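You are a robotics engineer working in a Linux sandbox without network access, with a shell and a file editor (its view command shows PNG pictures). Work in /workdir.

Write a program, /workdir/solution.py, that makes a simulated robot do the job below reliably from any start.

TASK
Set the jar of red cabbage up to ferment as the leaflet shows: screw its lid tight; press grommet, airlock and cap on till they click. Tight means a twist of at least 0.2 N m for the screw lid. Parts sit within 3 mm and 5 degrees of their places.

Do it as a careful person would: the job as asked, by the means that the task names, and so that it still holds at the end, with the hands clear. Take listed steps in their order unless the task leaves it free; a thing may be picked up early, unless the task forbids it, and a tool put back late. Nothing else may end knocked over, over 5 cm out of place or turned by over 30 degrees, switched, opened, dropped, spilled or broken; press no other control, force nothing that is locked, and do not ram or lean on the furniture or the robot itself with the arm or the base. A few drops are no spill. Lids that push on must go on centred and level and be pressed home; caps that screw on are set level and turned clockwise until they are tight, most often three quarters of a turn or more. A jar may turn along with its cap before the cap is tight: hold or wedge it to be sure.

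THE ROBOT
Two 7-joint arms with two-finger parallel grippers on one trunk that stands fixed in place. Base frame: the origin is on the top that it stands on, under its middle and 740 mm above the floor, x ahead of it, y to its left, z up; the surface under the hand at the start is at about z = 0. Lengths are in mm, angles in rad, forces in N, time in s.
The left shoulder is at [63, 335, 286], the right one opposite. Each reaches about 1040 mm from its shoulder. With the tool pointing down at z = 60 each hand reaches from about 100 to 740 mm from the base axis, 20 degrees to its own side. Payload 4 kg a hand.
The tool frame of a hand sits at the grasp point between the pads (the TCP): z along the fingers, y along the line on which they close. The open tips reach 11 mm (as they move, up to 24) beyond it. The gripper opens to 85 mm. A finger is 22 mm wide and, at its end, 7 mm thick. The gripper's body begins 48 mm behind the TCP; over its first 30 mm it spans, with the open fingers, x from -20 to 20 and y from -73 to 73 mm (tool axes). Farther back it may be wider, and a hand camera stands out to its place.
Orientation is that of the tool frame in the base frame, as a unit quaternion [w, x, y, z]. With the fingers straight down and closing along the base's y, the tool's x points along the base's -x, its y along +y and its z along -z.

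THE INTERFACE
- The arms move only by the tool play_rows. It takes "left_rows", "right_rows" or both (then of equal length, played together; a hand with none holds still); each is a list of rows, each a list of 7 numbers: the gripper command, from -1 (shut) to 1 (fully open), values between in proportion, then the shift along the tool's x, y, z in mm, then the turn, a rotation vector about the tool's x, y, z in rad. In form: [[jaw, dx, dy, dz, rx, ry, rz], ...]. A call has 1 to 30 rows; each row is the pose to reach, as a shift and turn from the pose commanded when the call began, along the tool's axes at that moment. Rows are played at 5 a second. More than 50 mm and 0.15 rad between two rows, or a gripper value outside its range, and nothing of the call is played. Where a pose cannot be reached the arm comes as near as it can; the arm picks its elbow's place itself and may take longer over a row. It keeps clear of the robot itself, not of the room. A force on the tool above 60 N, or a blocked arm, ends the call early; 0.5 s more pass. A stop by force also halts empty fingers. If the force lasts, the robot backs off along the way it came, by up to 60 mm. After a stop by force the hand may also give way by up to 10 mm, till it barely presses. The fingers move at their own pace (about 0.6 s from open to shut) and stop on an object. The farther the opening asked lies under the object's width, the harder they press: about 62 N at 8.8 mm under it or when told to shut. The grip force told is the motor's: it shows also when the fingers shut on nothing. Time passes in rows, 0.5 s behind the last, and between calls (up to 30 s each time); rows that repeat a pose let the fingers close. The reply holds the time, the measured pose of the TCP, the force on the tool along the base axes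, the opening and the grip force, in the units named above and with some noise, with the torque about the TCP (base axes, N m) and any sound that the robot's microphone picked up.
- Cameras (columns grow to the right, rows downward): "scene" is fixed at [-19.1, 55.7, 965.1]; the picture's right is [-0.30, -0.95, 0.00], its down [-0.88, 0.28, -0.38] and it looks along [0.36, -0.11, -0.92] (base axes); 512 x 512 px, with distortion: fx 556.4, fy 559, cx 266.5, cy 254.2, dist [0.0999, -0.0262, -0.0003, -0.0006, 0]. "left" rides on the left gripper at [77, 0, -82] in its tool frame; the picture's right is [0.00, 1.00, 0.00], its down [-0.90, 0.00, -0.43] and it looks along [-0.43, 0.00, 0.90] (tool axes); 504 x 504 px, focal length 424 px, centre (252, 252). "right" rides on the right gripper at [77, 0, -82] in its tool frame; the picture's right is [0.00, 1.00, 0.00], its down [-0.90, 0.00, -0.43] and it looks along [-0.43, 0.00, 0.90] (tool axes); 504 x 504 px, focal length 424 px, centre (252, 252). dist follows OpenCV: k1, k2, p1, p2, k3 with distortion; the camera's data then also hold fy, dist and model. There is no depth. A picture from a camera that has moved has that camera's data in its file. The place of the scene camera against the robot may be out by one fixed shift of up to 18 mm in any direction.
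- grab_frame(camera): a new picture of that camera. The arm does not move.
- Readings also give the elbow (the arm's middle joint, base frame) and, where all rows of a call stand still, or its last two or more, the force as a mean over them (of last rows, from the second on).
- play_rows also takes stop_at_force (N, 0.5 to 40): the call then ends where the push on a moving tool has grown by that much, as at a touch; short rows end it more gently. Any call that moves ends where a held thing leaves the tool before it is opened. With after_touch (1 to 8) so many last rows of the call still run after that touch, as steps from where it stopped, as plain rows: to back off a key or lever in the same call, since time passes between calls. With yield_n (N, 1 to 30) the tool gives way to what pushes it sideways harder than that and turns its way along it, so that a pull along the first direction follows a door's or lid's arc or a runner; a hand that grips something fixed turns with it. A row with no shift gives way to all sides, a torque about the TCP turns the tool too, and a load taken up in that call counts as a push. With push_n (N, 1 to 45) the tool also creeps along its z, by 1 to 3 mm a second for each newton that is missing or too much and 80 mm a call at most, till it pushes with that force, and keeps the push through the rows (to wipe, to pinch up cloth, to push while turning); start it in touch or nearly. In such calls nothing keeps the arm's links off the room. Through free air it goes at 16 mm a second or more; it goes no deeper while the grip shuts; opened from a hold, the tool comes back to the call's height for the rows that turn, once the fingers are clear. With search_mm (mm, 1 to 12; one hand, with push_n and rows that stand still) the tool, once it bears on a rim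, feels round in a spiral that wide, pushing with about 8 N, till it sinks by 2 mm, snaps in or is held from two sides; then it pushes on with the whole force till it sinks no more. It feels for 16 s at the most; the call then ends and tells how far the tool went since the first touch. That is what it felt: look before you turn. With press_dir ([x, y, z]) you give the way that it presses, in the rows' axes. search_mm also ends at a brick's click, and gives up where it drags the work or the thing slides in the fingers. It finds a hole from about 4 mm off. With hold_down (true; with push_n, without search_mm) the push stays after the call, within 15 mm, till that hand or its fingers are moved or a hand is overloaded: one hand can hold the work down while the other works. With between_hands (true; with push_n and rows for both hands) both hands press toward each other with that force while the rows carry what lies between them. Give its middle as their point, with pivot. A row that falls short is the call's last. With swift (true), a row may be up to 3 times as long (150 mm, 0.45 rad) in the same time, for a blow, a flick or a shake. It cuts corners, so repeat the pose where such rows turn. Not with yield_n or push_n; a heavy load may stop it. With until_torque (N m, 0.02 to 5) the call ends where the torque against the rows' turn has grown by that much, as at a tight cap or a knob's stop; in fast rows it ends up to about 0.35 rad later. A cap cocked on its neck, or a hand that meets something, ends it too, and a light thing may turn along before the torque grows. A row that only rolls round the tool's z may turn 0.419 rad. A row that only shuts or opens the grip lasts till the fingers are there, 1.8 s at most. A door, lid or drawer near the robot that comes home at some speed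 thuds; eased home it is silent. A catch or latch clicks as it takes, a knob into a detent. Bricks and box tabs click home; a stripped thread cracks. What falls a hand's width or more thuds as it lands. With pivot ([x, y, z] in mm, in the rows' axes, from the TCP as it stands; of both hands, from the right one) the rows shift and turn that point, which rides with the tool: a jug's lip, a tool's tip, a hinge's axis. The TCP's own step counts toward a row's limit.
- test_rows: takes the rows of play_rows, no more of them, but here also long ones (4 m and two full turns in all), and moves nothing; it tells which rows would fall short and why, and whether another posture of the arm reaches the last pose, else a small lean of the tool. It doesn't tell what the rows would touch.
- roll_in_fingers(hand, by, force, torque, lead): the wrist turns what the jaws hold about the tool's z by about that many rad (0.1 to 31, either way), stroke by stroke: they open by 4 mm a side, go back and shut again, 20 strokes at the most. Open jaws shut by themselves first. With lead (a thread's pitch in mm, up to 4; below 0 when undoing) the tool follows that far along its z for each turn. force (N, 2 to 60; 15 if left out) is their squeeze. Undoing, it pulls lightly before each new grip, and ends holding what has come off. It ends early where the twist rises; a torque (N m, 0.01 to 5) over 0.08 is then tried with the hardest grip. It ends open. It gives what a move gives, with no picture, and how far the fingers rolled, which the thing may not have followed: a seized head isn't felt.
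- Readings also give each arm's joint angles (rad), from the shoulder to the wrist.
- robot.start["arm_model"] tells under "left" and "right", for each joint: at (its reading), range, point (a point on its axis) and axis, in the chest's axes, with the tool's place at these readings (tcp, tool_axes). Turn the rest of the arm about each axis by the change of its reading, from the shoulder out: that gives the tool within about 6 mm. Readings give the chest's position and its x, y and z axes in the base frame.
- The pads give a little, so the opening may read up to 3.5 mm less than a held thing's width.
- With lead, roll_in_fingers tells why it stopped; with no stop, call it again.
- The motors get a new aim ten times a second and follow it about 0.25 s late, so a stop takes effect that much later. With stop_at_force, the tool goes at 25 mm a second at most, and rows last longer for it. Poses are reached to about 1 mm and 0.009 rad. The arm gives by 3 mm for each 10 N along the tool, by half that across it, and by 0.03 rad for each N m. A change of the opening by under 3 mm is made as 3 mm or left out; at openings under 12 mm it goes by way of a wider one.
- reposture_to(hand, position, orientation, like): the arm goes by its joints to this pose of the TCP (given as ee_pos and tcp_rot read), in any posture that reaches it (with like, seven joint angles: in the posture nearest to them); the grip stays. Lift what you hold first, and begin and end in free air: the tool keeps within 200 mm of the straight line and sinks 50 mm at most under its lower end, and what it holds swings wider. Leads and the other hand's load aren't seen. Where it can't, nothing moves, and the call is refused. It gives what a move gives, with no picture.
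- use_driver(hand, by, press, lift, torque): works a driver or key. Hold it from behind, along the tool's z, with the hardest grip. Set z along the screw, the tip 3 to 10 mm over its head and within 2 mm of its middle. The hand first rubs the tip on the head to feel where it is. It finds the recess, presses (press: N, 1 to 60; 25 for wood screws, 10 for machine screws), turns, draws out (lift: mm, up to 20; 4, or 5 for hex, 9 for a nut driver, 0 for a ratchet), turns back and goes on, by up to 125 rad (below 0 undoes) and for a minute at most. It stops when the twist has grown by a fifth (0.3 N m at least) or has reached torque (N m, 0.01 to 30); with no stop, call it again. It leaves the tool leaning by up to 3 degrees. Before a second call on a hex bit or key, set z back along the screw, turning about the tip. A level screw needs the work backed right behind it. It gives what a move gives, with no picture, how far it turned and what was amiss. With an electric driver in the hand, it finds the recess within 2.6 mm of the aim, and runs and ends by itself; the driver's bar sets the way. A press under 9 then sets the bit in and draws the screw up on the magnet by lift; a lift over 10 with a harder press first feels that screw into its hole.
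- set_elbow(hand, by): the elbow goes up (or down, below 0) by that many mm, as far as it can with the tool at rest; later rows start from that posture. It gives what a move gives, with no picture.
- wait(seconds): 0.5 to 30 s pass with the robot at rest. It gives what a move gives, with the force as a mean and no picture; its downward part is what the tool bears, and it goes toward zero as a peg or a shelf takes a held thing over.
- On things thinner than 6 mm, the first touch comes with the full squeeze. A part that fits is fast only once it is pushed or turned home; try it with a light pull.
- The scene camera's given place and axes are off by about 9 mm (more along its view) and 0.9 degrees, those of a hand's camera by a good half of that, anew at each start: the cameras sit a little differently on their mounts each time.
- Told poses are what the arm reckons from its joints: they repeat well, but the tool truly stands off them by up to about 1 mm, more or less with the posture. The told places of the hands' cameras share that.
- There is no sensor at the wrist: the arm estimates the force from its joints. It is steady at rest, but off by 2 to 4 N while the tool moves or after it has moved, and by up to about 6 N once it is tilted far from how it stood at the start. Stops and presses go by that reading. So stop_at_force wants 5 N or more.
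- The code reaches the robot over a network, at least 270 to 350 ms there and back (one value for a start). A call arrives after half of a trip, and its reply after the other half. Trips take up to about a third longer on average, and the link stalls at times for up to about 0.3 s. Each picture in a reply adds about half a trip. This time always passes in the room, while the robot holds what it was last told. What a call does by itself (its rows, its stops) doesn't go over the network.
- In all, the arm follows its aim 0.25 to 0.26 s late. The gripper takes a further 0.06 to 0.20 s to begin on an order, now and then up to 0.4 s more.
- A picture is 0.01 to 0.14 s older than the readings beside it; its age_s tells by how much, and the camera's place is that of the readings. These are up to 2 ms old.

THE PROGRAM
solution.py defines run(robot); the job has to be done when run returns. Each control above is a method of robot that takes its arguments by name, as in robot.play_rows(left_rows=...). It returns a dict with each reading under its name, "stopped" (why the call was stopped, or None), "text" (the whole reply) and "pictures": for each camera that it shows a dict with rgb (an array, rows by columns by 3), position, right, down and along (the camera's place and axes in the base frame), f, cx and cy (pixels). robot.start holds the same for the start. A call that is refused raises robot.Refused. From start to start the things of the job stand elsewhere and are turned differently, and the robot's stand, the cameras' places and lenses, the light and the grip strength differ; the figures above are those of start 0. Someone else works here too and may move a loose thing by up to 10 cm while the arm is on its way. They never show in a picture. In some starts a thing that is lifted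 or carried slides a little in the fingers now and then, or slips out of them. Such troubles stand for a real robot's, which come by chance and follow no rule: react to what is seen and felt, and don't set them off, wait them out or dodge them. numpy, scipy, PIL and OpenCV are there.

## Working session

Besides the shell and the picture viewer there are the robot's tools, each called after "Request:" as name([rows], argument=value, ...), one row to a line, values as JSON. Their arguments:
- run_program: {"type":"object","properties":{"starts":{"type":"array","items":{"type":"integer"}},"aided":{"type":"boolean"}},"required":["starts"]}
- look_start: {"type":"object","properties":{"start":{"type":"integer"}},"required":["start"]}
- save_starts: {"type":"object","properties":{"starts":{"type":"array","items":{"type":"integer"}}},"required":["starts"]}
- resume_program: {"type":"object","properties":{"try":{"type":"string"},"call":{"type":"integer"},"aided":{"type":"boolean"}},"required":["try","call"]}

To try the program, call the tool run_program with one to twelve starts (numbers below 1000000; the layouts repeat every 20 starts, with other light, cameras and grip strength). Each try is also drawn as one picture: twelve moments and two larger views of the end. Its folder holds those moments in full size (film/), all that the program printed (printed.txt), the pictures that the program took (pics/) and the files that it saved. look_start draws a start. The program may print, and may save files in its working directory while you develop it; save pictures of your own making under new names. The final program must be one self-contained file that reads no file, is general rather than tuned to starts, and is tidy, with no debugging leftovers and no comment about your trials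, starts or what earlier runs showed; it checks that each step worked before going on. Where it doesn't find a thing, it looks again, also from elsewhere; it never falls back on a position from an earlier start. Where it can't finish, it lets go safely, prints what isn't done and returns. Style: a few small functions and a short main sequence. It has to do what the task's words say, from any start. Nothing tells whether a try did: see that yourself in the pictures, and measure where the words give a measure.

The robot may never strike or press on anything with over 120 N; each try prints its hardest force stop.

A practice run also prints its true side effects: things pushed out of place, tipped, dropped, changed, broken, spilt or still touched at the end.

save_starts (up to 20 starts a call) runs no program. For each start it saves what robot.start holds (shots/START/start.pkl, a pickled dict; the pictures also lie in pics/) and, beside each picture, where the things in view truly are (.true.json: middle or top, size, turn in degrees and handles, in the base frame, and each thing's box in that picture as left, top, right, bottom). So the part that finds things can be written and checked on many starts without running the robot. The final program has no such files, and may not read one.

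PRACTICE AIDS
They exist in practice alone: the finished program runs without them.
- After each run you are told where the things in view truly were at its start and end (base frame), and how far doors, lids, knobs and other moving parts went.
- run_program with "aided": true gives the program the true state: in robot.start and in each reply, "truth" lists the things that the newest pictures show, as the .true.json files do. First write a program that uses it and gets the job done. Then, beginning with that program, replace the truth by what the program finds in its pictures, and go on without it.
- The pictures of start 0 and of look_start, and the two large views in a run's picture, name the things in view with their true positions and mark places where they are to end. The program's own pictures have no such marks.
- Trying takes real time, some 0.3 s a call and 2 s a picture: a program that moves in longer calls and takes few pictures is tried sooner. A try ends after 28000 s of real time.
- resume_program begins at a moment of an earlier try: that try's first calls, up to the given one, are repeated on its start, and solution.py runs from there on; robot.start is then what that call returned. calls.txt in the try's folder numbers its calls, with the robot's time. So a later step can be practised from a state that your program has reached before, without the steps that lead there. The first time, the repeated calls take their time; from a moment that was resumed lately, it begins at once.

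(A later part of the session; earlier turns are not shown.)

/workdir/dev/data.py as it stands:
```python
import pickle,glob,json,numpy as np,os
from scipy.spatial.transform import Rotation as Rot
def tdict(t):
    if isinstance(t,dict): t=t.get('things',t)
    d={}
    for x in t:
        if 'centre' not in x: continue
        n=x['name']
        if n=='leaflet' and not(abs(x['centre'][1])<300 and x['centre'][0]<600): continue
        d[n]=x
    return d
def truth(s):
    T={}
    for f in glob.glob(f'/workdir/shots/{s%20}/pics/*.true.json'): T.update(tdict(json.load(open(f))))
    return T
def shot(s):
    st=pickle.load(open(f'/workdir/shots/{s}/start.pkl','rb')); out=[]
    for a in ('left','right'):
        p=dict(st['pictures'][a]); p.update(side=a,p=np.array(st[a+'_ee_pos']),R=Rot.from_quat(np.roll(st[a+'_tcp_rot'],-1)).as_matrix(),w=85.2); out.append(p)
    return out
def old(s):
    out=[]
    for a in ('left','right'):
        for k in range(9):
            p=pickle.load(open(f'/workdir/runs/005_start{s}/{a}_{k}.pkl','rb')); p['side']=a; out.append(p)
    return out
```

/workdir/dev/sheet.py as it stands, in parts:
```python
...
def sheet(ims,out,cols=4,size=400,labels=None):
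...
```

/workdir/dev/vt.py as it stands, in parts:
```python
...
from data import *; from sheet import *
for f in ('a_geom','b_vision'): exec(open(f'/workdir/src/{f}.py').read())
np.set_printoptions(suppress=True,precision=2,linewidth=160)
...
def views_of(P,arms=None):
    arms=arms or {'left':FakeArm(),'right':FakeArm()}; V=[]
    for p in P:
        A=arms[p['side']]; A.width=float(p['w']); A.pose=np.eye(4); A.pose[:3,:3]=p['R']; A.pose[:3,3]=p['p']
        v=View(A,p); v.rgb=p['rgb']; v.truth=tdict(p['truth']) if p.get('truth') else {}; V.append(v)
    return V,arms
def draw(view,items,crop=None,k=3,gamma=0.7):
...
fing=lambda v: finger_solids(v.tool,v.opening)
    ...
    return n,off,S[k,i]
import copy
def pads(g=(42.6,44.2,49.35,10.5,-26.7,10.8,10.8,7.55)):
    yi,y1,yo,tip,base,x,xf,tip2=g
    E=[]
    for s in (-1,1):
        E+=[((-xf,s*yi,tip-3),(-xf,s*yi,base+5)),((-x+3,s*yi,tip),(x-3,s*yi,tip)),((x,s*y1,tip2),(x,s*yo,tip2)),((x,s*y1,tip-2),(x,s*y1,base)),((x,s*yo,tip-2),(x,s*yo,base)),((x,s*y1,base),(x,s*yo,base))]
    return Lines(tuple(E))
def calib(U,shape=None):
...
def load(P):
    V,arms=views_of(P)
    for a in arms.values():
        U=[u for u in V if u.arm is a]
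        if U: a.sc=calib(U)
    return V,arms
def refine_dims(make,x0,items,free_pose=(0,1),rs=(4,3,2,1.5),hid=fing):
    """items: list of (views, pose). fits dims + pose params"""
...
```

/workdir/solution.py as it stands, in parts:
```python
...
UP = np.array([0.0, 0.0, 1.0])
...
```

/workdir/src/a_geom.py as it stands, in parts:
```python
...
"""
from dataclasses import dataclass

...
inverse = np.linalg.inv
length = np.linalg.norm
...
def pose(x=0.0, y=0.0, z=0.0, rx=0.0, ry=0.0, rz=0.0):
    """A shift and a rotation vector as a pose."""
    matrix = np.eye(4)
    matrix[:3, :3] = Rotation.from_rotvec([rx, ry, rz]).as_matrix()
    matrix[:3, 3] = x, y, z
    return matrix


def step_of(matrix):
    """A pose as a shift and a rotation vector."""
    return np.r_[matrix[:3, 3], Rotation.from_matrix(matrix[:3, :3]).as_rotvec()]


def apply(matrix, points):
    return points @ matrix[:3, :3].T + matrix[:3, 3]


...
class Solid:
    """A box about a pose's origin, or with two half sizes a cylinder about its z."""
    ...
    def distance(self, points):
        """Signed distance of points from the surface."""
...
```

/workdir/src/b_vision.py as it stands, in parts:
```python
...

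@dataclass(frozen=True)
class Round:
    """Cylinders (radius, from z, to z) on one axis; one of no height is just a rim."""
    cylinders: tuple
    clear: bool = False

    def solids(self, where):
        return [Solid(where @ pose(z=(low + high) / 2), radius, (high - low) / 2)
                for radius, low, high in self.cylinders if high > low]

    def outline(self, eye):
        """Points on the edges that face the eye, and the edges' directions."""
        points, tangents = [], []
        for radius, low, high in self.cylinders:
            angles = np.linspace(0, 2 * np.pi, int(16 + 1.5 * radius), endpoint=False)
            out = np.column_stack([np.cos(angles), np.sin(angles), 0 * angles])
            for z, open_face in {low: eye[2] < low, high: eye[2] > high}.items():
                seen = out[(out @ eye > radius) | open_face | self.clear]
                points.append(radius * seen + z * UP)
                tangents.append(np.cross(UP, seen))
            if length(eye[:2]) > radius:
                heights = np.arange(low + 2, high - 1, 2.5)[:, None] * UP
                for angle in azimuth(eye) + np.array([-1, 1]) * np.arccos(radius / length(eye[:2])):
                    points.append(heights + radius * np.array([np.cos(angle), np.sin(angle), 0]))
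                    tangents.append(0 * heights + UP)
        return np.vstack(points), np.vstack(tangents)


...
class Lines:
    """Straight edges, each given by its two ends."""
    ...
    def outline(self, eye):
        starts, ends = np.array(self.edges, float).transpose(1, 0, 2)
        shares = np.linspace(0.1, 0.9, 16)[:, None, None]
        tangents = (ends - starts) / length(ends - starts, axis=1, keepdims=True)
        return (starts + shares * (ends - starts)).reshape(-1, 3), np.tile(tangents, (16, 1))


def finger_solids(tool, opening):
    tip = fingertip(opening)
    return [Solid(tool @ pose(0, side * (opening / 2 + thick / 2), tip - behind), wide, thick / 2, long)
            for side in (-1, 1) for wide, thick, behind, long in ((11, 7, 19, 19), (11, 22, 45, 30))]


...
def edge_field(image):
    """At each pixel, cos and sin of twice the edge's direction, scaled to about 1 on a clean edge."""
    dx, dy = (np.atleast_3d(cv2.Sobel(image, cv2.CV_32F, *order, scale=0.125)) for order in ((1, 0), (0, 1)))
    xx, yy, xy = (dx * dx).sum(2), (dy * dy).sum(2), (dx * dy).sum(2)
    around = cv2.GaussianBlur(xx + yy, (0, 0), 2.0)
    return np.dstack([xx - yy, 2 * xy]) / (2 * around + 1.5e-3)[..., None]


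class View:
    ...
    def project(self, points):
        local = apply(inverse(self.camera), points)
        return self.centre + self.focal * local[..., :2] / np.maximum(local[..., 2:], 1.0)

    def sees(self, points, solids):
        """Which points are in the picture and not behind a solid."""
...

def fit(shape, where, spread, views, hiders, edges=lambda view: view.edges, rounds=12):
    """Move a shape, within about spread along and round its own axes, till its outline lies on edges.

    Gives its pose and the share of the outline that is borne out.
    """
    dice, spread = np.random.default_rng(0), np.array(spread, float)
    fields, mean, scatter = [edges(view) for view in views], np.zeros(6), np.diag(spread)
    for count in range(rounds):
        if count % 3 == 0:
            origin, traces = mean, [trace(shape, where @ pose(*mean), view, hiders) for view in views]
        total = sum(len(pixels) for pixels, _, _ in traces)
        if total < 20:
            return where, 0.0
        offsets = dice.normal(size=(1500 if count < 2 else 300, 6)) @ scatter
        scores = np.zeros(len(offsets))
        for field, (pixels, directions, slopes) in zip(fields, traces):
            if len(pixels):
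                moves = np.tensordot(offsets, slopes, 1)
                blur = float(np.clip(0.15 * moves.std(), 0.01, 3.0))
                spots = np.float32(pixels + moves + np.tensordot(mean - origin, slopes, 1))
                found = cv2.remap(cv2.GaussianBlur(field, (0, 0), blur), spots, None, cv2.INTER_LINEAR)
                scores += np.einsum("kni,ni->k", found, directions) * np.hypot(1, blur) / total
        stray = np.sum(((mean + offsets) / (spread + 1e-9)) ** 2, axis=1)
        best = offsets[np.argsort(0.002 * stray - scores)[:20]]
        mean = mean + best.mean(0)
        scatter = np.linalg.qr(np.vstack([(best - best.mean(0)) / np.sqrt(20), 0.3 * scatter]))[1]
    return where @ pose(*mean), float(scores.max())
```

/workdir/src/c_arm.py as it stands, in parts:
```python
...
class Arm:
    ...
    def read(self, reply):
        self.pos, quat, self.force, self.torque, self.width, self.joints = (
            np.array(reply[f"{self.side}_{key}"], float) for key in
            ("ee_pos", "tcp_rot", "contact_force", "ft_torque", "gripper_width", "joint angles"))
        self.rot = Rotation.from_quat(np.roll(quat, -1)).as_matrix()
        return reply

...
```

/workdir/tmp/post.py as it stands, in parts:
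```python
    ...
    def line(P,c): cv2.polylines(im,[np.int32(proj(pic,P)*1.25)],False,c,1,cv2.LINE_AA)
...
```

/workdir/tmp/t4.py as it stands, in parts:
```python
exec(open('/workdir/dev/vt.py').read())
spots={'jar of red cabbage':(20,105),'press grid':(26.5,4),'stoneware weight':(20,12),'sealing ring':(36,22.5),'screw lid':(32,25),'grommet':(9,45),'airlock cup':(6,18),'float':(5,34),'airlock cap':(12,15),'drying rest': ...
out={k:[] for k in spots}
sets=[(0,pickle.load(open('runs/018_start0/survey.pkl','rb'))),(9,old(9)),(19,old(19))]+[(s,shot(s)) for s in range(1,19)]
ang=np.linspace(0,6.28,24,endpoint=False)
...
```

View /workdir/tmp/m.png

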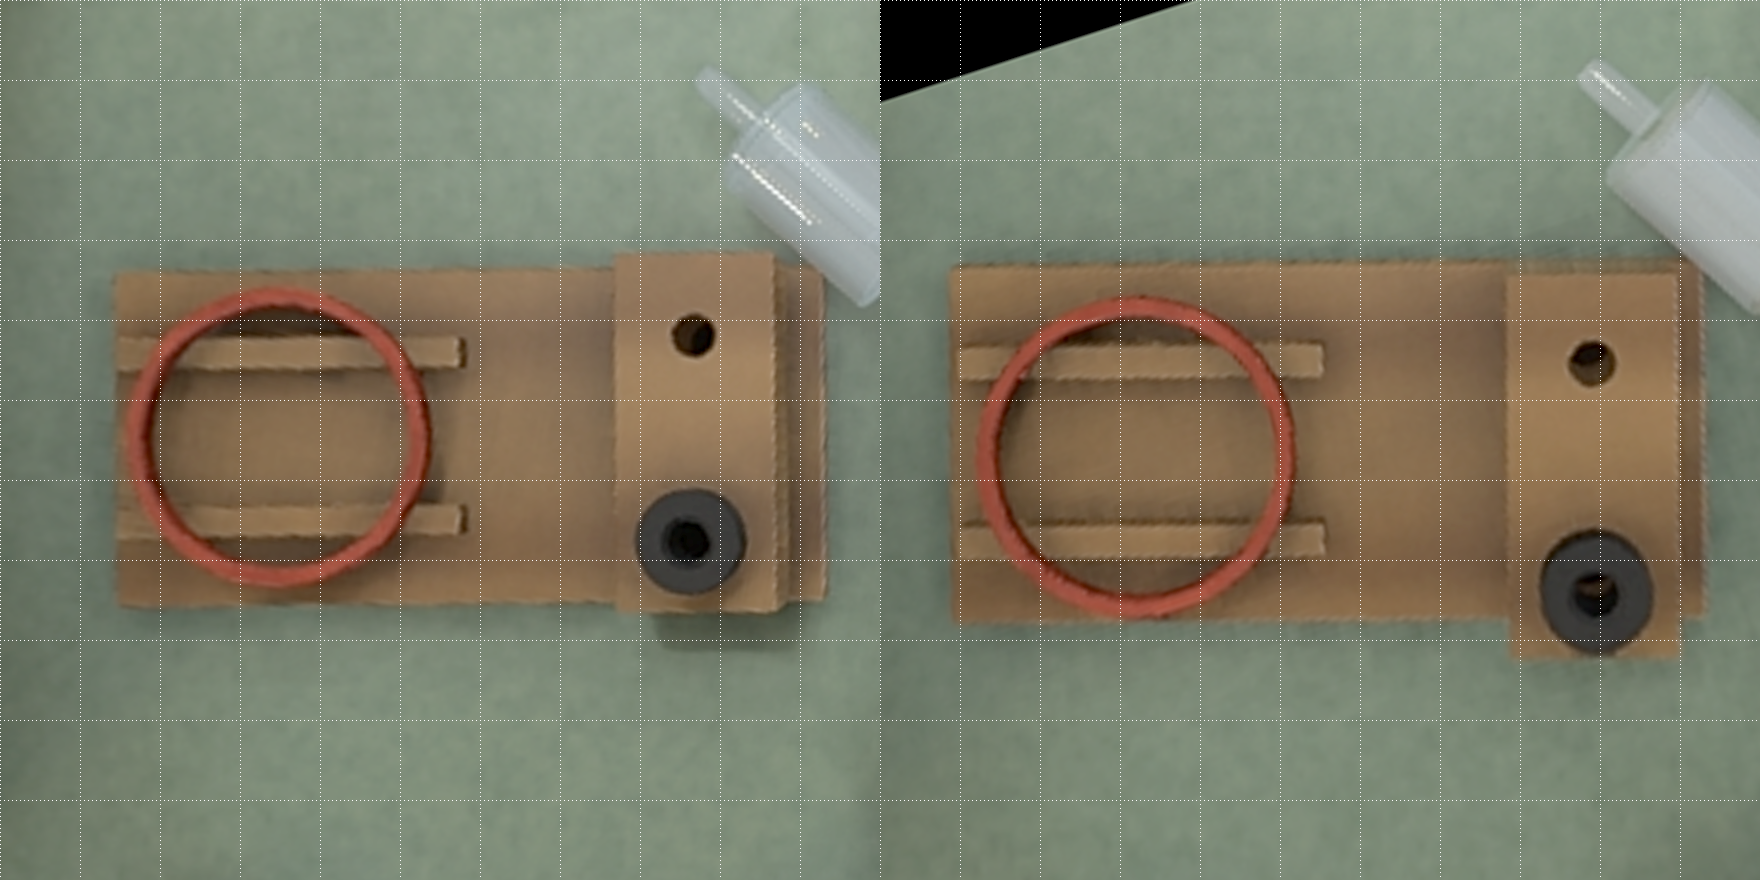

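```bash
cd /workdir
cat > tmp/t6.py <<'E'
exec(open('/workdir/dev/vt.py').read())
sets=[(0,pickle.load(open('runs/018_start0/survey.pkl','rb'))),(9,old(9)),(19,old(19))]
def purple(sh): return np.clip((sh[...,0]+sh[...,2]-2*sh[...,1]+0.05)/0.3,0,1)
ims=[]; items=[]
for s,P in sets:
    V,arms=load(P); c=truth(s)['jar of red cabbage']['centre']
    for v in V: v.edges=edge_field(purple(v.shades))
    vs=[v for v in V if v.sees(np.array([c]),fing(v))[0]]
    W,sc=fit(Round(((54,6,105),)),pose(c[0],c[1],0),[2,2,0,0,0,0],vs,fing); print(s,sc,W[:2,3]-c[:2]); items.append((vs,W))
mk=lambda x:Round(((x[0],x[1],x[2]),))
x,Ws=refine_dims(mk,[54,6,105],items); print(x)
for (vs,_),W in zip(items,Ws):
    for v in (vs[0],vs[len(vs)//2],vs[-1]):
        ims.append(draw(v,[(mk(x),W,fing)],1.2,5)); v.rgb=np.dstack([255*purple(v.shades)**1.4]*3); ims.append(draw(v,[(mk(x),W,fing)],1.2,3))
sheet(ims,'tmp/m.png',6,300)
E
python3 tmp/t6.py
```

```text
0 0.2929403522330078 [-0.9  -1.09]
9 0.2119677833311378 [-0.26  0.51]
19 0.2211837127519888 [ 0.19 -1.54]
[54.51 19.49 84.53]
```

View /workdir/tmp/m.png

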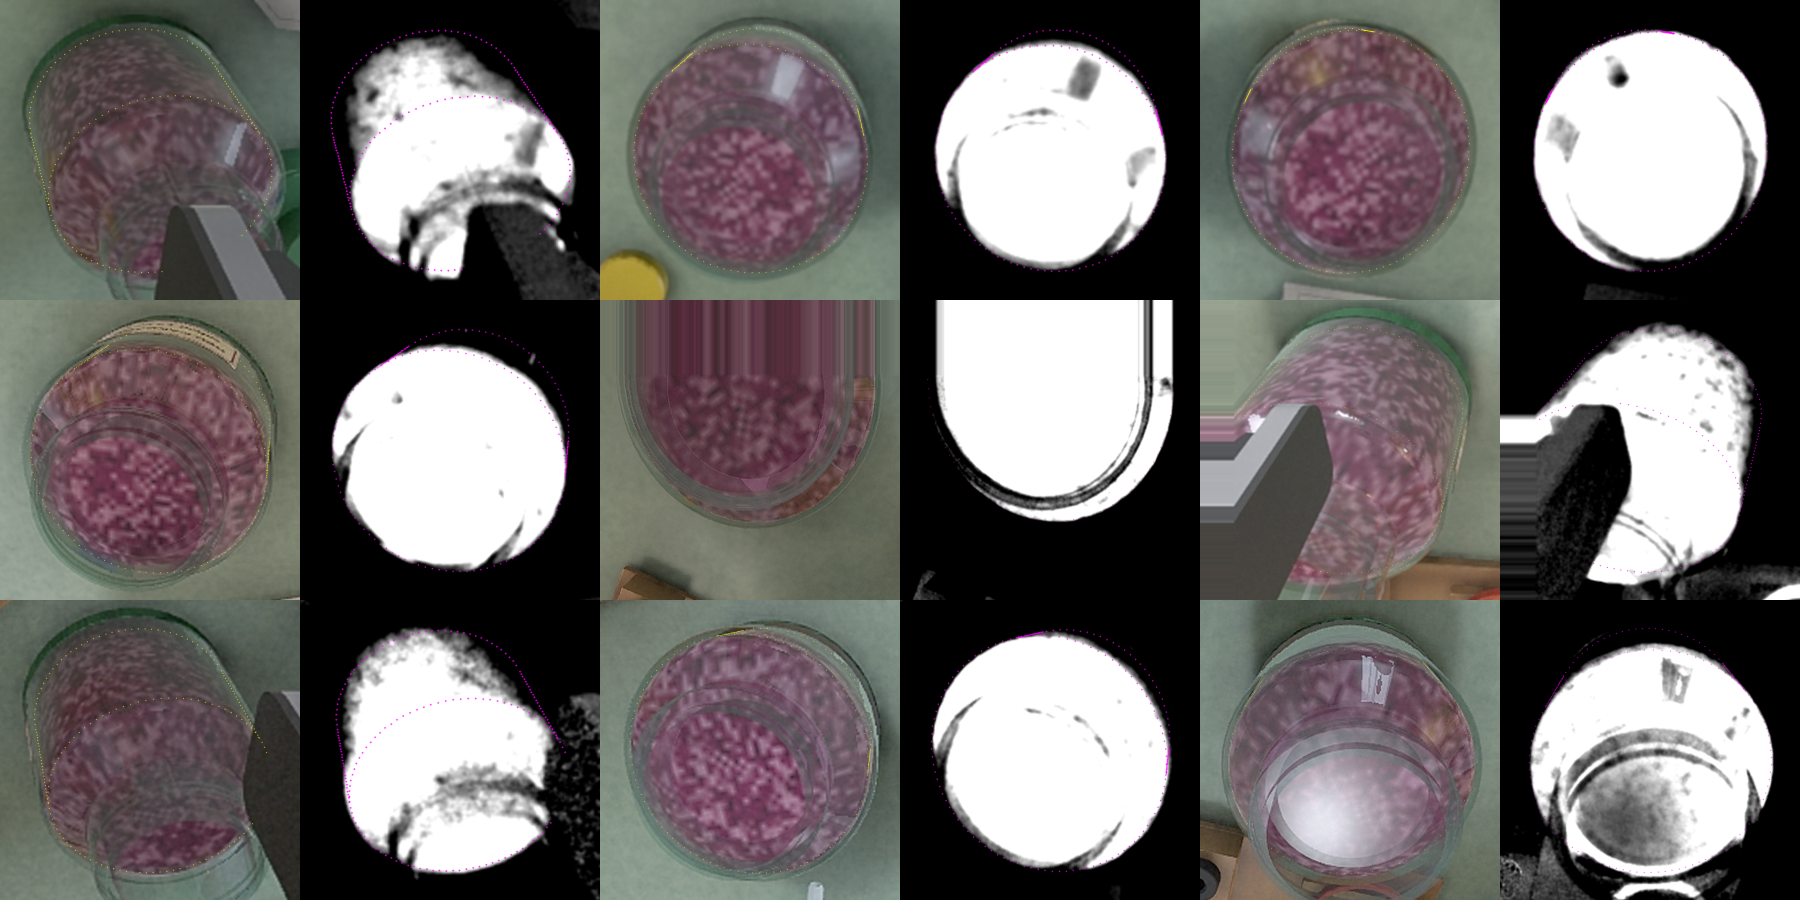

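```bash
cd /workdir && cat > tmp/t7.py <<'E'
exec(open('/workdir/tmp/t3.py').read().split("if __name__")[0])
c=T['jar of red cabbage']['centre']; W=pose(c[0]+1,c[1],0)
ims=[]
for k in ('jar_top','jar_side'):
    v=D[k]; m=v.project(np.array([c[0],c[1],90.])); 
    im=(255*(v.rgb/255)**0.6).astype(np.uint8); ims.append(cv2.getRectSubPix(im,(300,300),tuple(map(float,m))))
# radial sections: mean edge score over circle (r,z) for both views
R=np.arange(26,62,0.25); Z=np.arange(145,-2,-0.5)
for k in ('jar_top','jar_side'):
    v=D[k]; a=np.linspace(0,6.283,120,endpoint=False); out=np.column_stack([np.cos(a),np.sin(a),0*a]); M=np.zeros((len(Z),len(R)))
    for i,z in enumerate(Z):
        p=apply(W,R[:,None,None]*out+z*UP); px=v.project(p); al=v.project(p+0.1*np.cross(UP,out))-px; an=2*np.arctan2(al[...,0],-al[...,1])
        f=cv2.remap(v.edges,np.float32(px),None,cv2.INTER_LINEAR); M[i]=(f[...,0]*np.cos(an)+f[...,1]*np.sin(an)).mean(1)
    from scipy.ndimage import maximum_filter
    pk=np.argwhere((M==maximum_filter(M,5))&(M>0.08)); pk=sorted(pk,key=lambda q:-M[tuple(q)])[:10]
    print(k,[(float(R[j]),float(Z[i]),round(float(M[i,j]),2)) for i,j in pk])
sheet(ims,'tmp/m.png',2,900)
E
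python3 tmp/t7.py
```

```text
1.1187024986228542 [-4.55  0.62 -1.36  0.25  0.01 -0.31]
1.1026667354705966 [-0.42  5.67  0.06  0.08  0.12 -0.02]
jar_top [(39.25, 105.5, 0.54), (56.25, 81.0, 0.51), (31.25, 137.5, 0.49), (39.5, 120.0, 0.48), (40.0, 124.5, 0.47), (39.0, 131.0, 0.45), (39.0, 126.5, 0.45), (36.5, 101.5, 0.45), (58.0, 85.0, 0.45), (33.75, 129.5, 0.44)]
jar_side [(39.0, 133.0, 0.53), (36.25, 103.5, 0.46), (33.25, 133.0, 0.45), (33.75, 139.0, 0.43), (30.75, 131.5, 0.4), (31.25, 139.0, 0.39), (32.0, 139.5, 0.37), (34.25, 130.5, 0.37), (39.75, 136.5, 0.36), (35.0, 134.0, 0.36)]
```

View /workdir/tmp/m.png

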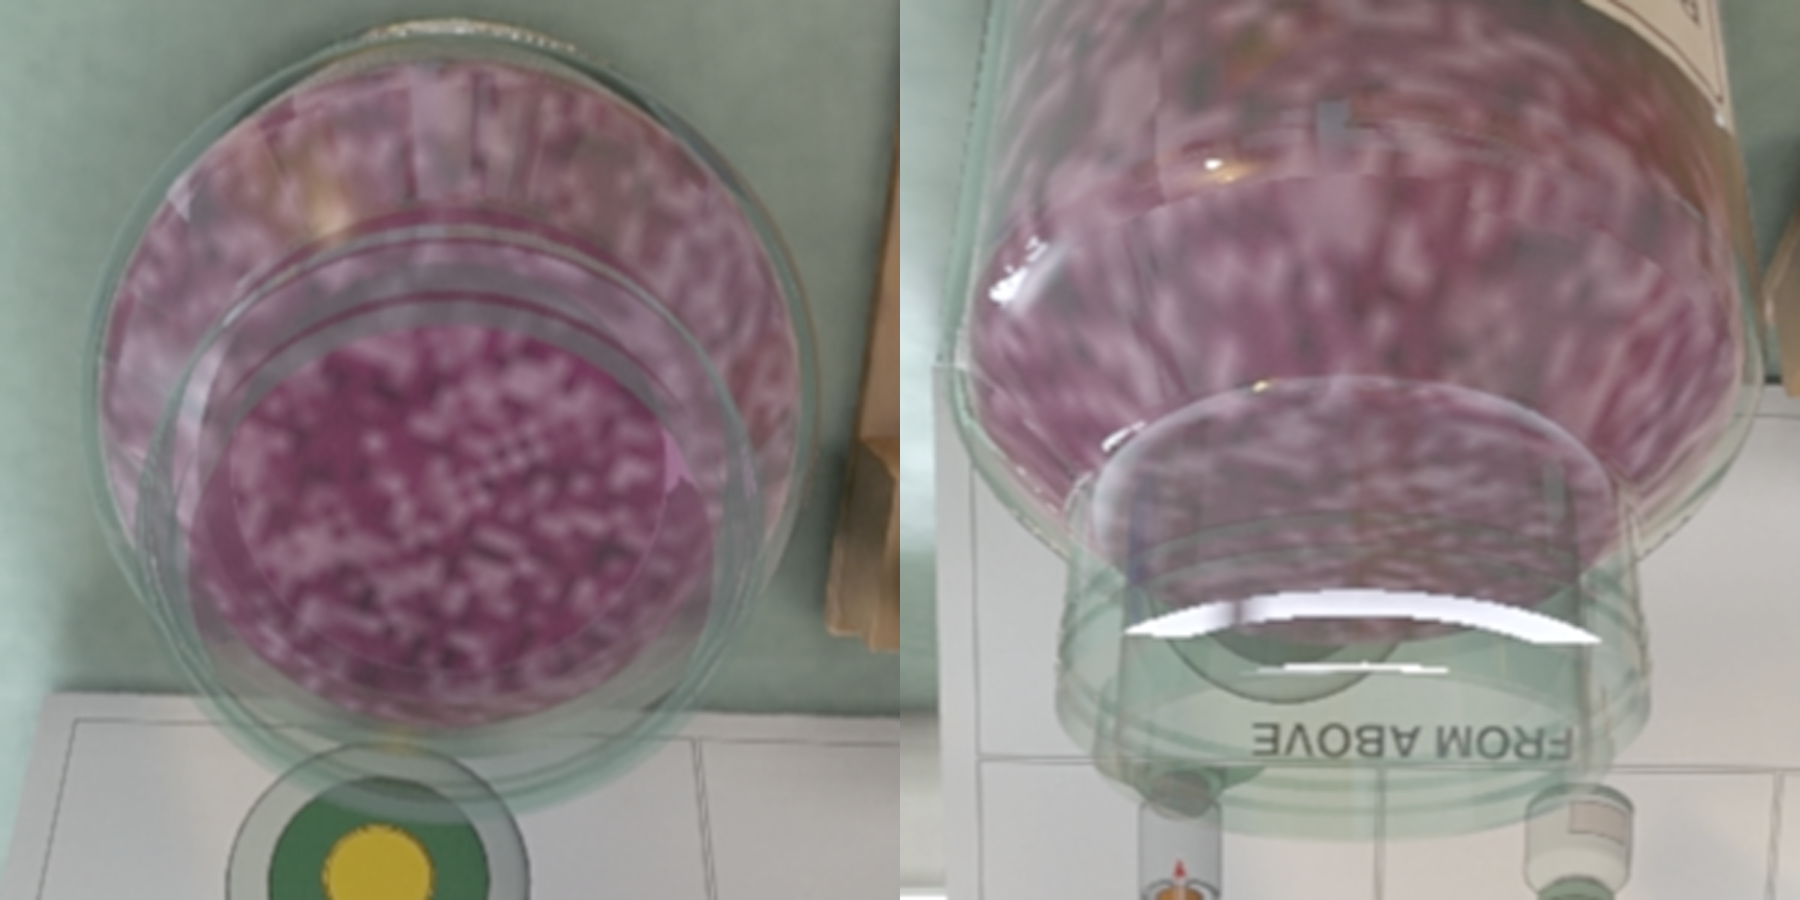

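```bash
cd /workdir && cat > tmp/t8.py <<'E'
exec(open('/workdir/tmp/t3.py').read().split("if __name__")[0])
from scipy.ndimage import maximum_filter
def rz_map(vs,W,R,Z,hid=fing):
    a=np.linspace(0,6.283,120,endpoint=False); out=np.column_stack([np.cos(a),np.sin(a),0*a]); M=np.zeros((len(Z),len(R))); N=M+1e-6
    for v in vs:
        for i,z in enumerate(Z):
            p=apply(W,R[:,None,None]*out+z*UP); px=v.project(p); al=v.project(apply(W,R[:,None,None]*out+z*UP+0.1*np.cross(UP,out)))-px; an=2*np.arctan2(al[...,0],-al[...,1])
            f=cv2.remap(v.edges,np.float32(px),None,cv2.INTER_LINEAR); ok=((px>2)&(px<501)).all(-1)&~((px[...,1]>320)&(np.abs(px[...,0]-252)>150))
            M[i]+=((f[...,0]*np.cos(an)+f[...,1]*np.sin(an))*ok).sum(1); N[i]+=ok.sum(1)
    return M/N
def top(M,R,Z,n=14):
    pk=np.argwhere((M==maximum_filter(M,5))&(M>0.05)); pk=sorted(pk,key=lambda q:-M[tuple(q)])[:n]
    return [(float(R[j]),float(Z[i]),round(float(M[i,j]),2)) for i,j in pk]
if __name__=='__main__':
    J=Round(((39.2,105,105),(56.2,81,81),(58,85,85),(31.2,138.5,138.5),(39,133,133),(36.3,103,103),(33.7,139,139)),True)
    c=T['jar of red cabbage']['centre']; groups=[([D['jar_top']],c),([D['jar_side']],c)]
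    for s,P in [(0,pickle.load(open('runs/018_start0/survey.pkl','rb'))),(9,old(9)),(19,old(19))]:
        V,arms=load(P); c=truth(s)['jar of red cabbage']['centre']
        for a in arms.values(): groups.append(([v for v in V if v.arm is a and v.sees(np.array([c]),fing(v))[0]],c))
    R=np.arange(26,62,0.25); Z=np.arange(145,-2,-0.5); Ms=[]
    for vs,c in groups:
        W,sc=fit(J,pose(c[0],c[1],0),[3,3,1,0,0,0],vs,fing); print(len(vs),round(sc,2),W[:3,3]-[c[0],c[1],0]); Ms.append(rz_map(vs,W,R,Z))
    M=np.mean(Ms,0); print(top(M,R,Z,20))
    cv2.imwrite('tmp/m.png',cv2.resize(np.clip(M*700,0,255).astype(np.uint8),None,fx=3,fy=3))
E
python3 tmp/t8.py
```

```text
1.1187024986228542 [-4.55  0.62 -1.36  0.25  0.01 -0.31]
1.1026667354705966 [-0.42  5.67  0.06  0.08  0.12 -0.02]
1 0.4 [ 0.81  0.02 -0.35]
1 0.32 [ 1.89  0.29 -0.27]
2 0.22 [-0.46 -3.82  2.47]
6 0.35 [-1.4  -0.32 -0.61]
9 0.34 [ 0.44 -0.12  0.42]
5 0.27 [ 1.11  2.02 -0.59]
3 0.25 [-0.53 -2.1  -0.49]
9 0.31 [ 0.29 -1.17  1.37]
[(57.5, 87.0, 0.39), (58.0, 85.0, 0.39), (38.75, 132.5, 0.39), (31.25, 139.0, 0.34), (55.5, 83.5, 0.32), (33.75, 138.5, 0.3), (58.75, 78.0, 0.29), (36.25, 103.0, 0.29), (56.5, 75.5, 0.27), (57.25, 75.5, 0.27), (58.75, 73.0, 0.27), (34.75, 137.0, 0.26), (39.75, 126.0, 0.26), (39.25, 128.5, 0.26), (57.5, 11.0, 0.25), (33.75, 133.0, 0.25), (39.0, 107.0, 0.25), (58.75, 63.0, 0.25), (56.25, 70.0, 0.24), (33.75, 130.5, 0.24)]
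```

```bash
cd /workdir && python3 - <<'E'
s=open('src/b_vision.py').read()
old=s[s.index('@dataclass(frozen=True)\nclass Round'):s.index('    def outline(self, eye):\n        """Points')]
new='''@dataclass(frozen=True)
class Round:
    """Cylinders (radius, from z, to z) on one axis; one of no height is just a rim."""
    cylinders: tuple
    clear: bool = False
    bulk: tuple = ()
    hollow: float = -1.0

    def solids(self, where):
        return [Solid(where @ pose(z=(low + high) / 2), radius, (high - low) / 2)
                for radius, low, high in self.bulk or self.cylinders if high > low]

'''
s=s.replace(old,new)
old=s[s.index('@dataclass(frozen=True)\nclass Lines'):s.index('    def outline(self, eye):\n        starts')]
new='''@dataclass(frozen=True)
class Edged:
    """Straight edges, each given by its two ends, and boxes (middle, turn, half sizes)."""
    edges: list
    boxes: tuple = ()
    clear: bool = False
    hollow: float = -1.0

    def solids(self, where):
        return [Solid(where @ pose(*middle, *turned), *half) for middle, turned, half in self.boxes]

'''
s=s.replace(old,new)
s=s.replace('''def finger_solids(''','''def rectangle(near, far, half_width):
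    """The four edges of a rectangle from a near (x, z) to a far one."""
    corners = [(x, side * half_width, z) for (x, z), side in ((near, -1), (near, 1), (far, 1), (far, -1))]
    return list(zip(corners, corners[1:] + corners[:1]))


PADS = Edged([tuple((x, side * y, z) for x, y, z in edge) for side in (-1, 1) for edge in (
    ((-10.8, 42.6, 7.5), (-10.8, 42.6, -21.7)), ((-7.8, 42.6, 10.5), (7.8, 42.6, 10.5)),
    ((10.8, 44.2, 8.5), (10.8, 44.2, -26.7)), ((10.8, 49.35, 8.5), (10.8, 49.35, -26.7)),
    ((10.8, 44.2, 7.55), (10.8, 49.35, 7.55)), ((10.8, 44.2, -26.7), (10.8, 49.35, -26.7)))])


def finger_solids(''')
s=s.replace('''def fit(shape, where, spread, views, hiders, edges=lambda view: view.edges, rounds=12):''','''def fit(shape, where, spread, views, hiders, rounds=12):''')
s=s.replace('''    fields, mean, scatter = [edges(view) for view in views], np.zeros(6), np.diag(spread)''','''    mean, scatter = np.zeros(6), np.diag(spread)''')
s=s.replace('''for field, (pixels, directions, slopes) in zip(fields, traces):''','''for view, (pixels, directions, slopes) in zip(views, traces):''').replace('cv2.GaussianBlur(field,','cv2.GaussianBlur(view.edges,')
s+='''
def calibrate(arm, views):
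    """Find where the camera really sits on the hand, from the open fingers' pads in its pictures."""
    arm.mount = arm.told_mount = views[0].told_mount @ pose(
        *np.mean([step_of(inverse(views[0].told_mount) @ view.told_mount) for view in views], 0))
    still = copy.copy(views[0])
    still.edges = np.median([view.edges for view in views], 0)
    pads, score = fit(PADS, still.tool, (4, 4, 6, 0.005, 0.005, 0.005), [still], lambda view: [], rounds=21)
    arm.mount = inverse(pads) @ still.camera
    return score


MAP_STEP = 3.0


def lattice(x_from, x_to, y_to):
    x, y = np.meshgrid(np.arange(x_from, x_to, MAP_STEP), np.arange(-y_to, y_to, MAP_STEP))
    return np.dstack([x, y, 0 * x])


MAP = lattice(-60, 660, 540)


def level_map(views, colour, height, hiders):
    """A measure of colour drawn on a level plane and averaged over the views, and where it is known."""
    total, count = np.zeros((2, *MAP.shape[:2]), np.float32)
    for view in views:
        seen = view.sees(MAP[2::4, 2::4] + height * UP, hiders(view)).repeat(4, 0).repeat(4, 1)
        pixels = np.float32(view.project(MAP + height * UP))
        total += seen * cv2.remap(colour(view.shades), pixels, None, cv2.INTER_LINEAR, None, cv2.BORDER_REPLICATE)
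        count += seen
    return total / np.maximum(count, 1), np.float32(count > 0)


def likely_poses(thing, attitudes, views, hiders, count=6):
    """Poses at which the thing's plan stands out best in its colour."""
    height = apply(attitudes[0], thing.face * UP)[2] - 0.5
    colour, known = level_map(views, thing.colour, height, hiders)
    patch, contrasts = lattice(-228, 229, 228) + height * UP, []
    for attitude in attitudes:
        away = np.min([solid.distance(patch) for solid in thing.shape.solids(attitude)], 0)
        away = np.maximum(away, thing.shape.hollow - length(patch[..., :2], axis=-1))
        means = []
        for zone in (away < 0.5, (away > 3) & (away < 12)):
            shown, total = (cv2.filter2D(layer, -1, np.float32(zone / zone.sum()), borderType=cv2.BORDER_CONSTANT)
                            for layer in (known, colour))
            means.append(np.where(shown > 0.5, total / np.maximum(shown, 0.5), np.nan))
        contrasts.append(np.nan_to_num(means[0] - means[1], nan=-1.0))
    contrast, poses = np.max(contrasts, 0), []
    for _ in range(count):
        cell = np.unravel_index(contrast.argmax(), contrast.shape)
        poses.append(pose(*MAP[cell]) @ attitudes[np.argmax([layer[cell] for layer in contrasts])])
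        contrast[length(MAP - MAP[cell], axis=-1) < 30] = -1
    return poses

'''
open('src/b_vision.py','w').write(s)
s=open('src/a_geom.py').read().replace('from dataclasses import dataclass','import copy\nfrom dataclasses import dataclass')
open('src/a_geom.py','w').write(s)
E
cat > src/d_things.py <<'E'

# ---------------------------------------------------------------- the things

def tinted(red, blue, within):
    """Likeness to a hue, given as the logs of red and of blue over green."""
    return lambda shades: np.maximum(0, 1 - np.hypot(shades[..., 0] - shades[..., 1] - red,
                                                     shades[..., 2] - shades[..., 1] - blue) / within)


def white(shades):
    return shades.min(2)


def black(shades):
    return -shades.max(2)


def not_green(shades):
    return np.minimum(shades[..., 0] - shades[..., 1], 0.08)


def turned(attitude, yaws=np.arange(24) * np.pi / 12):
    return [pose(rz=yaw) @ attitude for yaw in yaws]


@dataclass(frozen=True, eq=False)
class Thing:
    name: str
    shape: object
    colour: object
    face: float                 # height, in its own frame, at which it is widest
    attitudes: tuple            # lists of the ways it may lie


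@dataclass(frozen=True, eq=False)
class Part(Thing):
    width: float                # where it is gripped
    tips: float                 # height of the fingertips on it
    squeeze: float              # how far under its width the fingers are asked
    base: Thing                 # what it is centred on
    seat: float                 # its height over the table once home
    proud: float = 0.0          # how much higher it stands till it is pressed or screwed home


UPRIGHT = [pose()]
LEAFLET = Thing("leaflet", Edged(rectangle((0, 0), (134, 265), 210),
                                 (((129.5, 0, 100.9), (0, 0.468, 0), (70, 210, 148.5)),)),
                not_green, 2, (turned(pose(), np.linspace(-0.3, 0.3, 13)),))
REST = Thing("drying rest", Edged(rectangle((-160, 8), (30, 8), 45) + rectangle((-20, 34), (20, 34), 45), (
    ((-65, 0, 4), (0, 0, 0), (95, 45, 4)), ((0, 0, 17), (0, 0, 0), (20, 45, 17)),
    ((-111, 22, 8), (0, 0, 0), (46, 4, 8)), ((-111, -22, 8), (0, 0, 0), (46, 4, 8)))),
    tinted(0.33, -0.33, 0.45), 8, (turned(pose()),))
JAR = Thing("jar", Round(((57.7, 86, 86), (55.5, 83.5, 83.5), (39, 106, 106), (36.2, 103, 103),
                          (38.8, 132.5, 132.5), (33.8, 138.7, 138.7), (31.2, 139, 139)), clear=True,
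                         bulk=((58, 0, 88), (50, 88, 98), (40, 98, 140))),
            tinted(0.4, 0.2, 0.5), 85, (UPRIGHT,))
GRID = Part("press grid", Round(((29, 0, 3.8), (23.7, 3.8, 3.8), (6, 3.8, 28), (3.7, 31, 31)), hollow=23),
            white, 3.8, (UPRIGHT,), width=12, tips=12, squeeze=4, base=JAR, seat=105)
WEIGHT = Part("weight", Round(((27.8, 0, 11), (11.7, 11, 25), (6.5, 25, 25))),
              tinted(-0.35, 0.38, 0.4), 11, (UPRIGHT,), width=24, tips=14.5, squeeze=4, base=GRID, seat=109)
RING = Part("sealing ring", Round(((38.3, 0, 6.4), (33.9, 6.4, 6.4)), hollow=33),
            tinted(0.78, -0.25, 0.45), 6.4, ([pose(z=16)], UPRIGHT), width=5, tips=2, squeeze=5, base=JAR, seat=134)
LID = Part("screw lid", Round(((42.5, 0, 24), (20, 24, 44), (8.2, 44, 44))),
           tinted(-0.52, -0.35, 0.35), 24, (UPRIGHT,), width=40, tips=28, squeeze=10, base=JAR, seat=120, proud=6)
GROMMET = Part("grommet", Round(((12.8, 7, 18), (5, 18, 18))),
               black, 18, ([pose(z=27)],), width=26, tips=9.5, squeeze=6, base=LID, seat=157, proud=2)
CUP = Part("airlock cup", Round(((4.5, 0, 19), (18, 19, 71)), clear=True),
           white, 45, (turned(pose(z=18, ry=np.pi / 2)),), width=36, tips=60, squeeze=4, base=GROMMET,
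           seat=157, proud=2)
FLOAT = Part("float", Round(((11, 0, 34),)),
             tinted(0.53, -0.85, 0.4), 30, (UPRIGHT,), width=22, tips=24, squeeze=4, base=CUP, seat=185)
CAP = Part("airlock cap", Round(((21.5, 0, 15),)),
           tinted(0.17, -1.1, 0.55), 15, (UPRIGHT,), width=43, tips=4, squeeze=4, base=CUP, seat=218, proud=2)
PARTS = (GRID, WEIGHT, RING, LID, GROMMET, CUP, FLOAT, CAP)

ROBOT_SOLIDS = [Solid(pose(z=42), 54, 43), Solid(pose(-5, 0, 56), 85, 28, 56),
                Solid(pose(-75, 0, 405, ry=-0.25), 20, 310),
                Solid(pose(60, 330, 170), 52, 170), Solid(pose(60, -330, 170), 52, 170)]

E
python3 - <<'E'
s=open('/workdir/dev/vt.py').read()
s=s.replace("('a_geom','b_vision')","('a_geom','b_vision','d_things')").replace("return Lines(tuple(E))","return Edged(E)")
s+='''
TN={'leaflet':'leaflet','drying rest':'drying rest','jar':'jar of red cabbage','press grid':'press grid','weight':'stoneware weight','sealing ring':'sealing ring','screw lid':'screw lid','grommet':'grommet','airlock cup':'airlock cup','float':'float','airlock cap':'airlock cap'}
MID={'leaflet':(96.5,0,133),'drying rest':(-65,0,17),'jar':(0,0,70),'press grid':(0,0,15.5),'weight':(0,0,12.5),'sealing ring':(0,0,3.2),'screw lid':(0,0,22),'grommet':(0,0,9),'airlock cup':(0,0,35.5),'float':(0,0,17),'airlock cap':(0,0,7.5)}
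def err(thing,W,T): return apply(W,np.array(MID[thing.name],float))-T[TN[thing.name]]['centre'] if TN[thing.name] in T else np.full(3,np.nan)
'''
open('/workdir/dev/vt.py','w').write(s)
E
cat > tmp/t9.py <<'E'
exec(open('/workdir/dev/vt.py').read())
def detect(V,T,ims=None):
    poses={}
    for th in (LEAFLET,JAR,REST)+PARTS:
        t0=time.time()
        others=ROBOT_SOLIDS+[s for k,W in poses.items() if k in (LEAFLET,JAR) for s in k.shape.solids(W)]
        hid=lambda v: fing(v)+others
        C=likely_poses(th,th.attitudes[0],V,hid); t1=time.time(); res=[]
        for W in C:
            flat=abs(W[2,2])<0.5
            sp=(0,4,4,.12,0,0) if flat else (4,4,0,0,0,0) if isinstance(th.shape,Round) else (5,5,0,0,0,0.06)
            res.append(fit(th.shape,W,sp,V,hid,rounds=9))
        b=int(np.argmax([r[1] for r in res])); poses[th]=res[b][0]
        print('%-13s'%th.name,'err',err(th,poses[th],T),'best',b,np.array([r[1] for r in res]),'%.1f+%.1fs'%(t1-t0,time.time()-t1))
    return poses
if __name__=='__main__':
    for s,P in [(0,pickle.load(open('runs/018_start0/survey.pkl','rb'))),(9,[p for i,p in enumerate(old(9)) if i%9<6]),(19,[p for i,p in enumerate(old(19)) if i%9<6])]:
        V,arms=views_of(P)
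        for a in arms.values(): print('calib',calibrate(a,[v for v in V if v.arm is a]),end=' ')
        print(); detect(V,truth(s))
E
python3 tmp/t9.py
```

```text
calib 1.1415168055334026 calib 1.0311458922294445 
leaflet       err [-184.07 -124.87    0.  ] best 1 [0.06 0.07 0.07 0.05 0.06 0.06] 1.6+1.9s
jar           err [-67.22 627.81   0.  ] best 3 [-0.01  0.   -0.01  0.15  0.12  0.06] 1.1+3.9s
drying rest   err [123.05 431.46   0.  ] best 1 [0.09 0.23 0.17 0.05 0.1  0.14] 2.5+0.7s
press grid    err [98.42 21.26 -0.5 ] best 3 [0.09 0.11 0.06 0.11 0.08 0.09] 1.6+1.3s
weight        err [-0.8   0.28 -0.5 ] best 0 [0.57 0.12 0.18 0.08 0.04 0.13] 1.3+1.1s
sealing ring  err [ 399.18 -367.63    0.2 ] best 1 [0.05 0.17 0.   0.11 0.01 0.1 ] 1.2+1.6s
screw lid     err [169.51 504.71   0.  ] best 4 [0.1  0.1  0.07 0.05 0.13 0.06] 1.2+1.5s
grommet       err [ 277.88 -228.04    0.  ] best 1 [0.32 0.41 0.27 0.27 0.21 0.07] 1.3+0.6s
airlock cup   err [ 243.4  -361.07    0.  ] best 4 [0.15 0.14 0.19 0.29 0.3  0.2 ] 1.9+0.8s
float         err [ -8.09 346.22   0.  ] best 3 [0.14 0.11 0.09 0.24 0.23 0.08] 1.3+0.8s
airlock cap   err [-0.14 -2.6  -0.5 ] best 0 [0.53 0.22 0.17 0.3  0.13 0.21] 1.3+0.9s
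calib 1.2251901404815653 calib 1.083829318560609 
leaflet       err [ 12.77 304.01  -0.  ] best 4 [0.19 0.17 0.08 0.17 0.47 0.2 ] 1.1+0.5s
jar           err [ 0.47 -0.35  0.  ] best 0 [0.34 0.14 0.14 0.06 0.08 0.05] 0.9+8.2s
drying rest   err [ 1.76 -1.09  0.  ] best 1 [0.26 0.52 0.29 0.22 0.13 0.21] 2.5+1.6s
press grid    err [ 0.48  0.64 -0.5 ] best 0 [0.31 0.1  0.16 0.05 0.03 0.17] 1.8+2.3s
weight        err [-0.49  1.35 -0.5 ] best 0 [0.47 0.02 0.1  0.17 0.05 0.06] 1.6+2.8s
sealing ring  err [0.6  0.55 0.2 ] best 0 [0.43 0.01 0.05 0.05 0.04 0.04] 1.4+2.5s
screw lid     err [1.12 1.17 0.  ] best 0 [0.54 0.05 0.1  0.18 0.07 0.15] 1.4+3.1s
grommet       err [ 0.49 -0.57  0.  ] best 0 [0.56 0.23 0.15 0.09 0.17 0.25] 1.2+0.8s
airlock cup   err [-109.31 -656.02    0.  ] best 2 [0.26 0.21 0.27 0.2  0.19 0.19] 1.9+1.2s
float         err [1.37 1.11 0.  ] best 0 [0.47 0.1  0.14 0.22 0.12 0.17] 1.2+0.7s
airlock cap   err [ 1.09 -2.25 -0.5 ] best 0 [0.69 0.32 0.14 0.15 0.11 0.33] 1.2+1.0s
calib 1.1654587310572797 calib 1.1888090973486087 
leaflet       err [-288.27 -513.68    0.  ] best 1 [0.09 0.19 0.18 0.08 0.09 0.07] 1.2+1.0s
jar           err [-0.41 -2.3   0.  ] best 0 [0.26 0.1  0.1  0.06 0.05 0.09] 0.8+7.6s
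drying rest   err [-0.16 -0.93 -0.  ] best 0 [0.53 0.3  0.22 0.16 0.41 0.18] 1.9+3.8s
press grid    err [ 0.39 -1.65 -0.5 ] best 0 [0.32 0.04 0.04 0.09 0.1  0.04] 1.9+2.2s
weight        err [ 2.97 -0.86 -0.5 ] best 0 [0.45 0.12 0.16 0.06 0.45 0.16] 1.3+1.4s
sealing ring  err [-0.08 -0.9   0.2 ] best 0 [0.49 0.03 0.01 0.06 0.03 0.01] 1.3+2.7s
screw lid     err [ 5.   12.97  0.  ] best 0 [0.24 0.12 0.08 0.13 0.09 0.07] 1.4+2.6s
grommet       err [-0.33 -0.57  0.  ] best 0 [0.68 0.25 0.14 0.19 0.21 0.18] 1.3+0.9s
airlock cup   err [414.07 -67.39   0.  ] best 5 [0.08 0.08 0.07 0.19 0.11 0.2 ] 2.0+1.3s
float         err [nan nan nan] best 0 [0.59 0.17 0.13 0.12 0.12 0.12] 1.2+0.6s
airlock cap   err [ 0.76 -0.92 -0.5 ] best 0 [0.57 0.23 0.15 0.03 0.17 0.11] 1.2+1.3s
```

```bash
cd /workdir && cat > tmp/t10.py <<'E'
exec(open('/workdir/dev/vt.py').read())
ims=[]
for s,P in [(0,pickle.load(open('runs/018_start0/survey.pkl','rb'))),(9,[p for i,p in enumerate(old(9)) if i%9<6]),(19,[p for i,p in enumerate(old(19)) if i%9<6])]:
    V,arms=load(P); hid=lambda v: fing(v)+ROBOT_SOLIDS
    m,k=level_map(V,not_green,1.5,hid); im=np.dstack([np.clip((m+0.25)*700,0,255)*k]*3).astype(np.uint8)
    for i,W in enumerate(likely_poses(LEAFLET,LEAFLET.attitudes[0],V,hid)):
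        e=(apply(W,np.array([[0,-210,0],[0,210,0.]]))[:,:2]-MAP[0,0,:2])/3; cv2.line(im,*[tuple(q.astype(int)) for q in e],(255,40*i,0),1)
    ims.append(im); 
    ims.append(np.dstack([np.exp(level_map(V,lambda s:s[...,c].copy(),1.5,hid)[0])-16 for c in range(3)]).clip(0,255).astype(np.uint8))
cv2.imwrite('tmp/m.png',cv2.resize(np.hstack(ims),None,fx=1.3,fy=1.3)[::-1,:,::-1])
E
python3 tmp/t10.py
```

```text
(no output)
```

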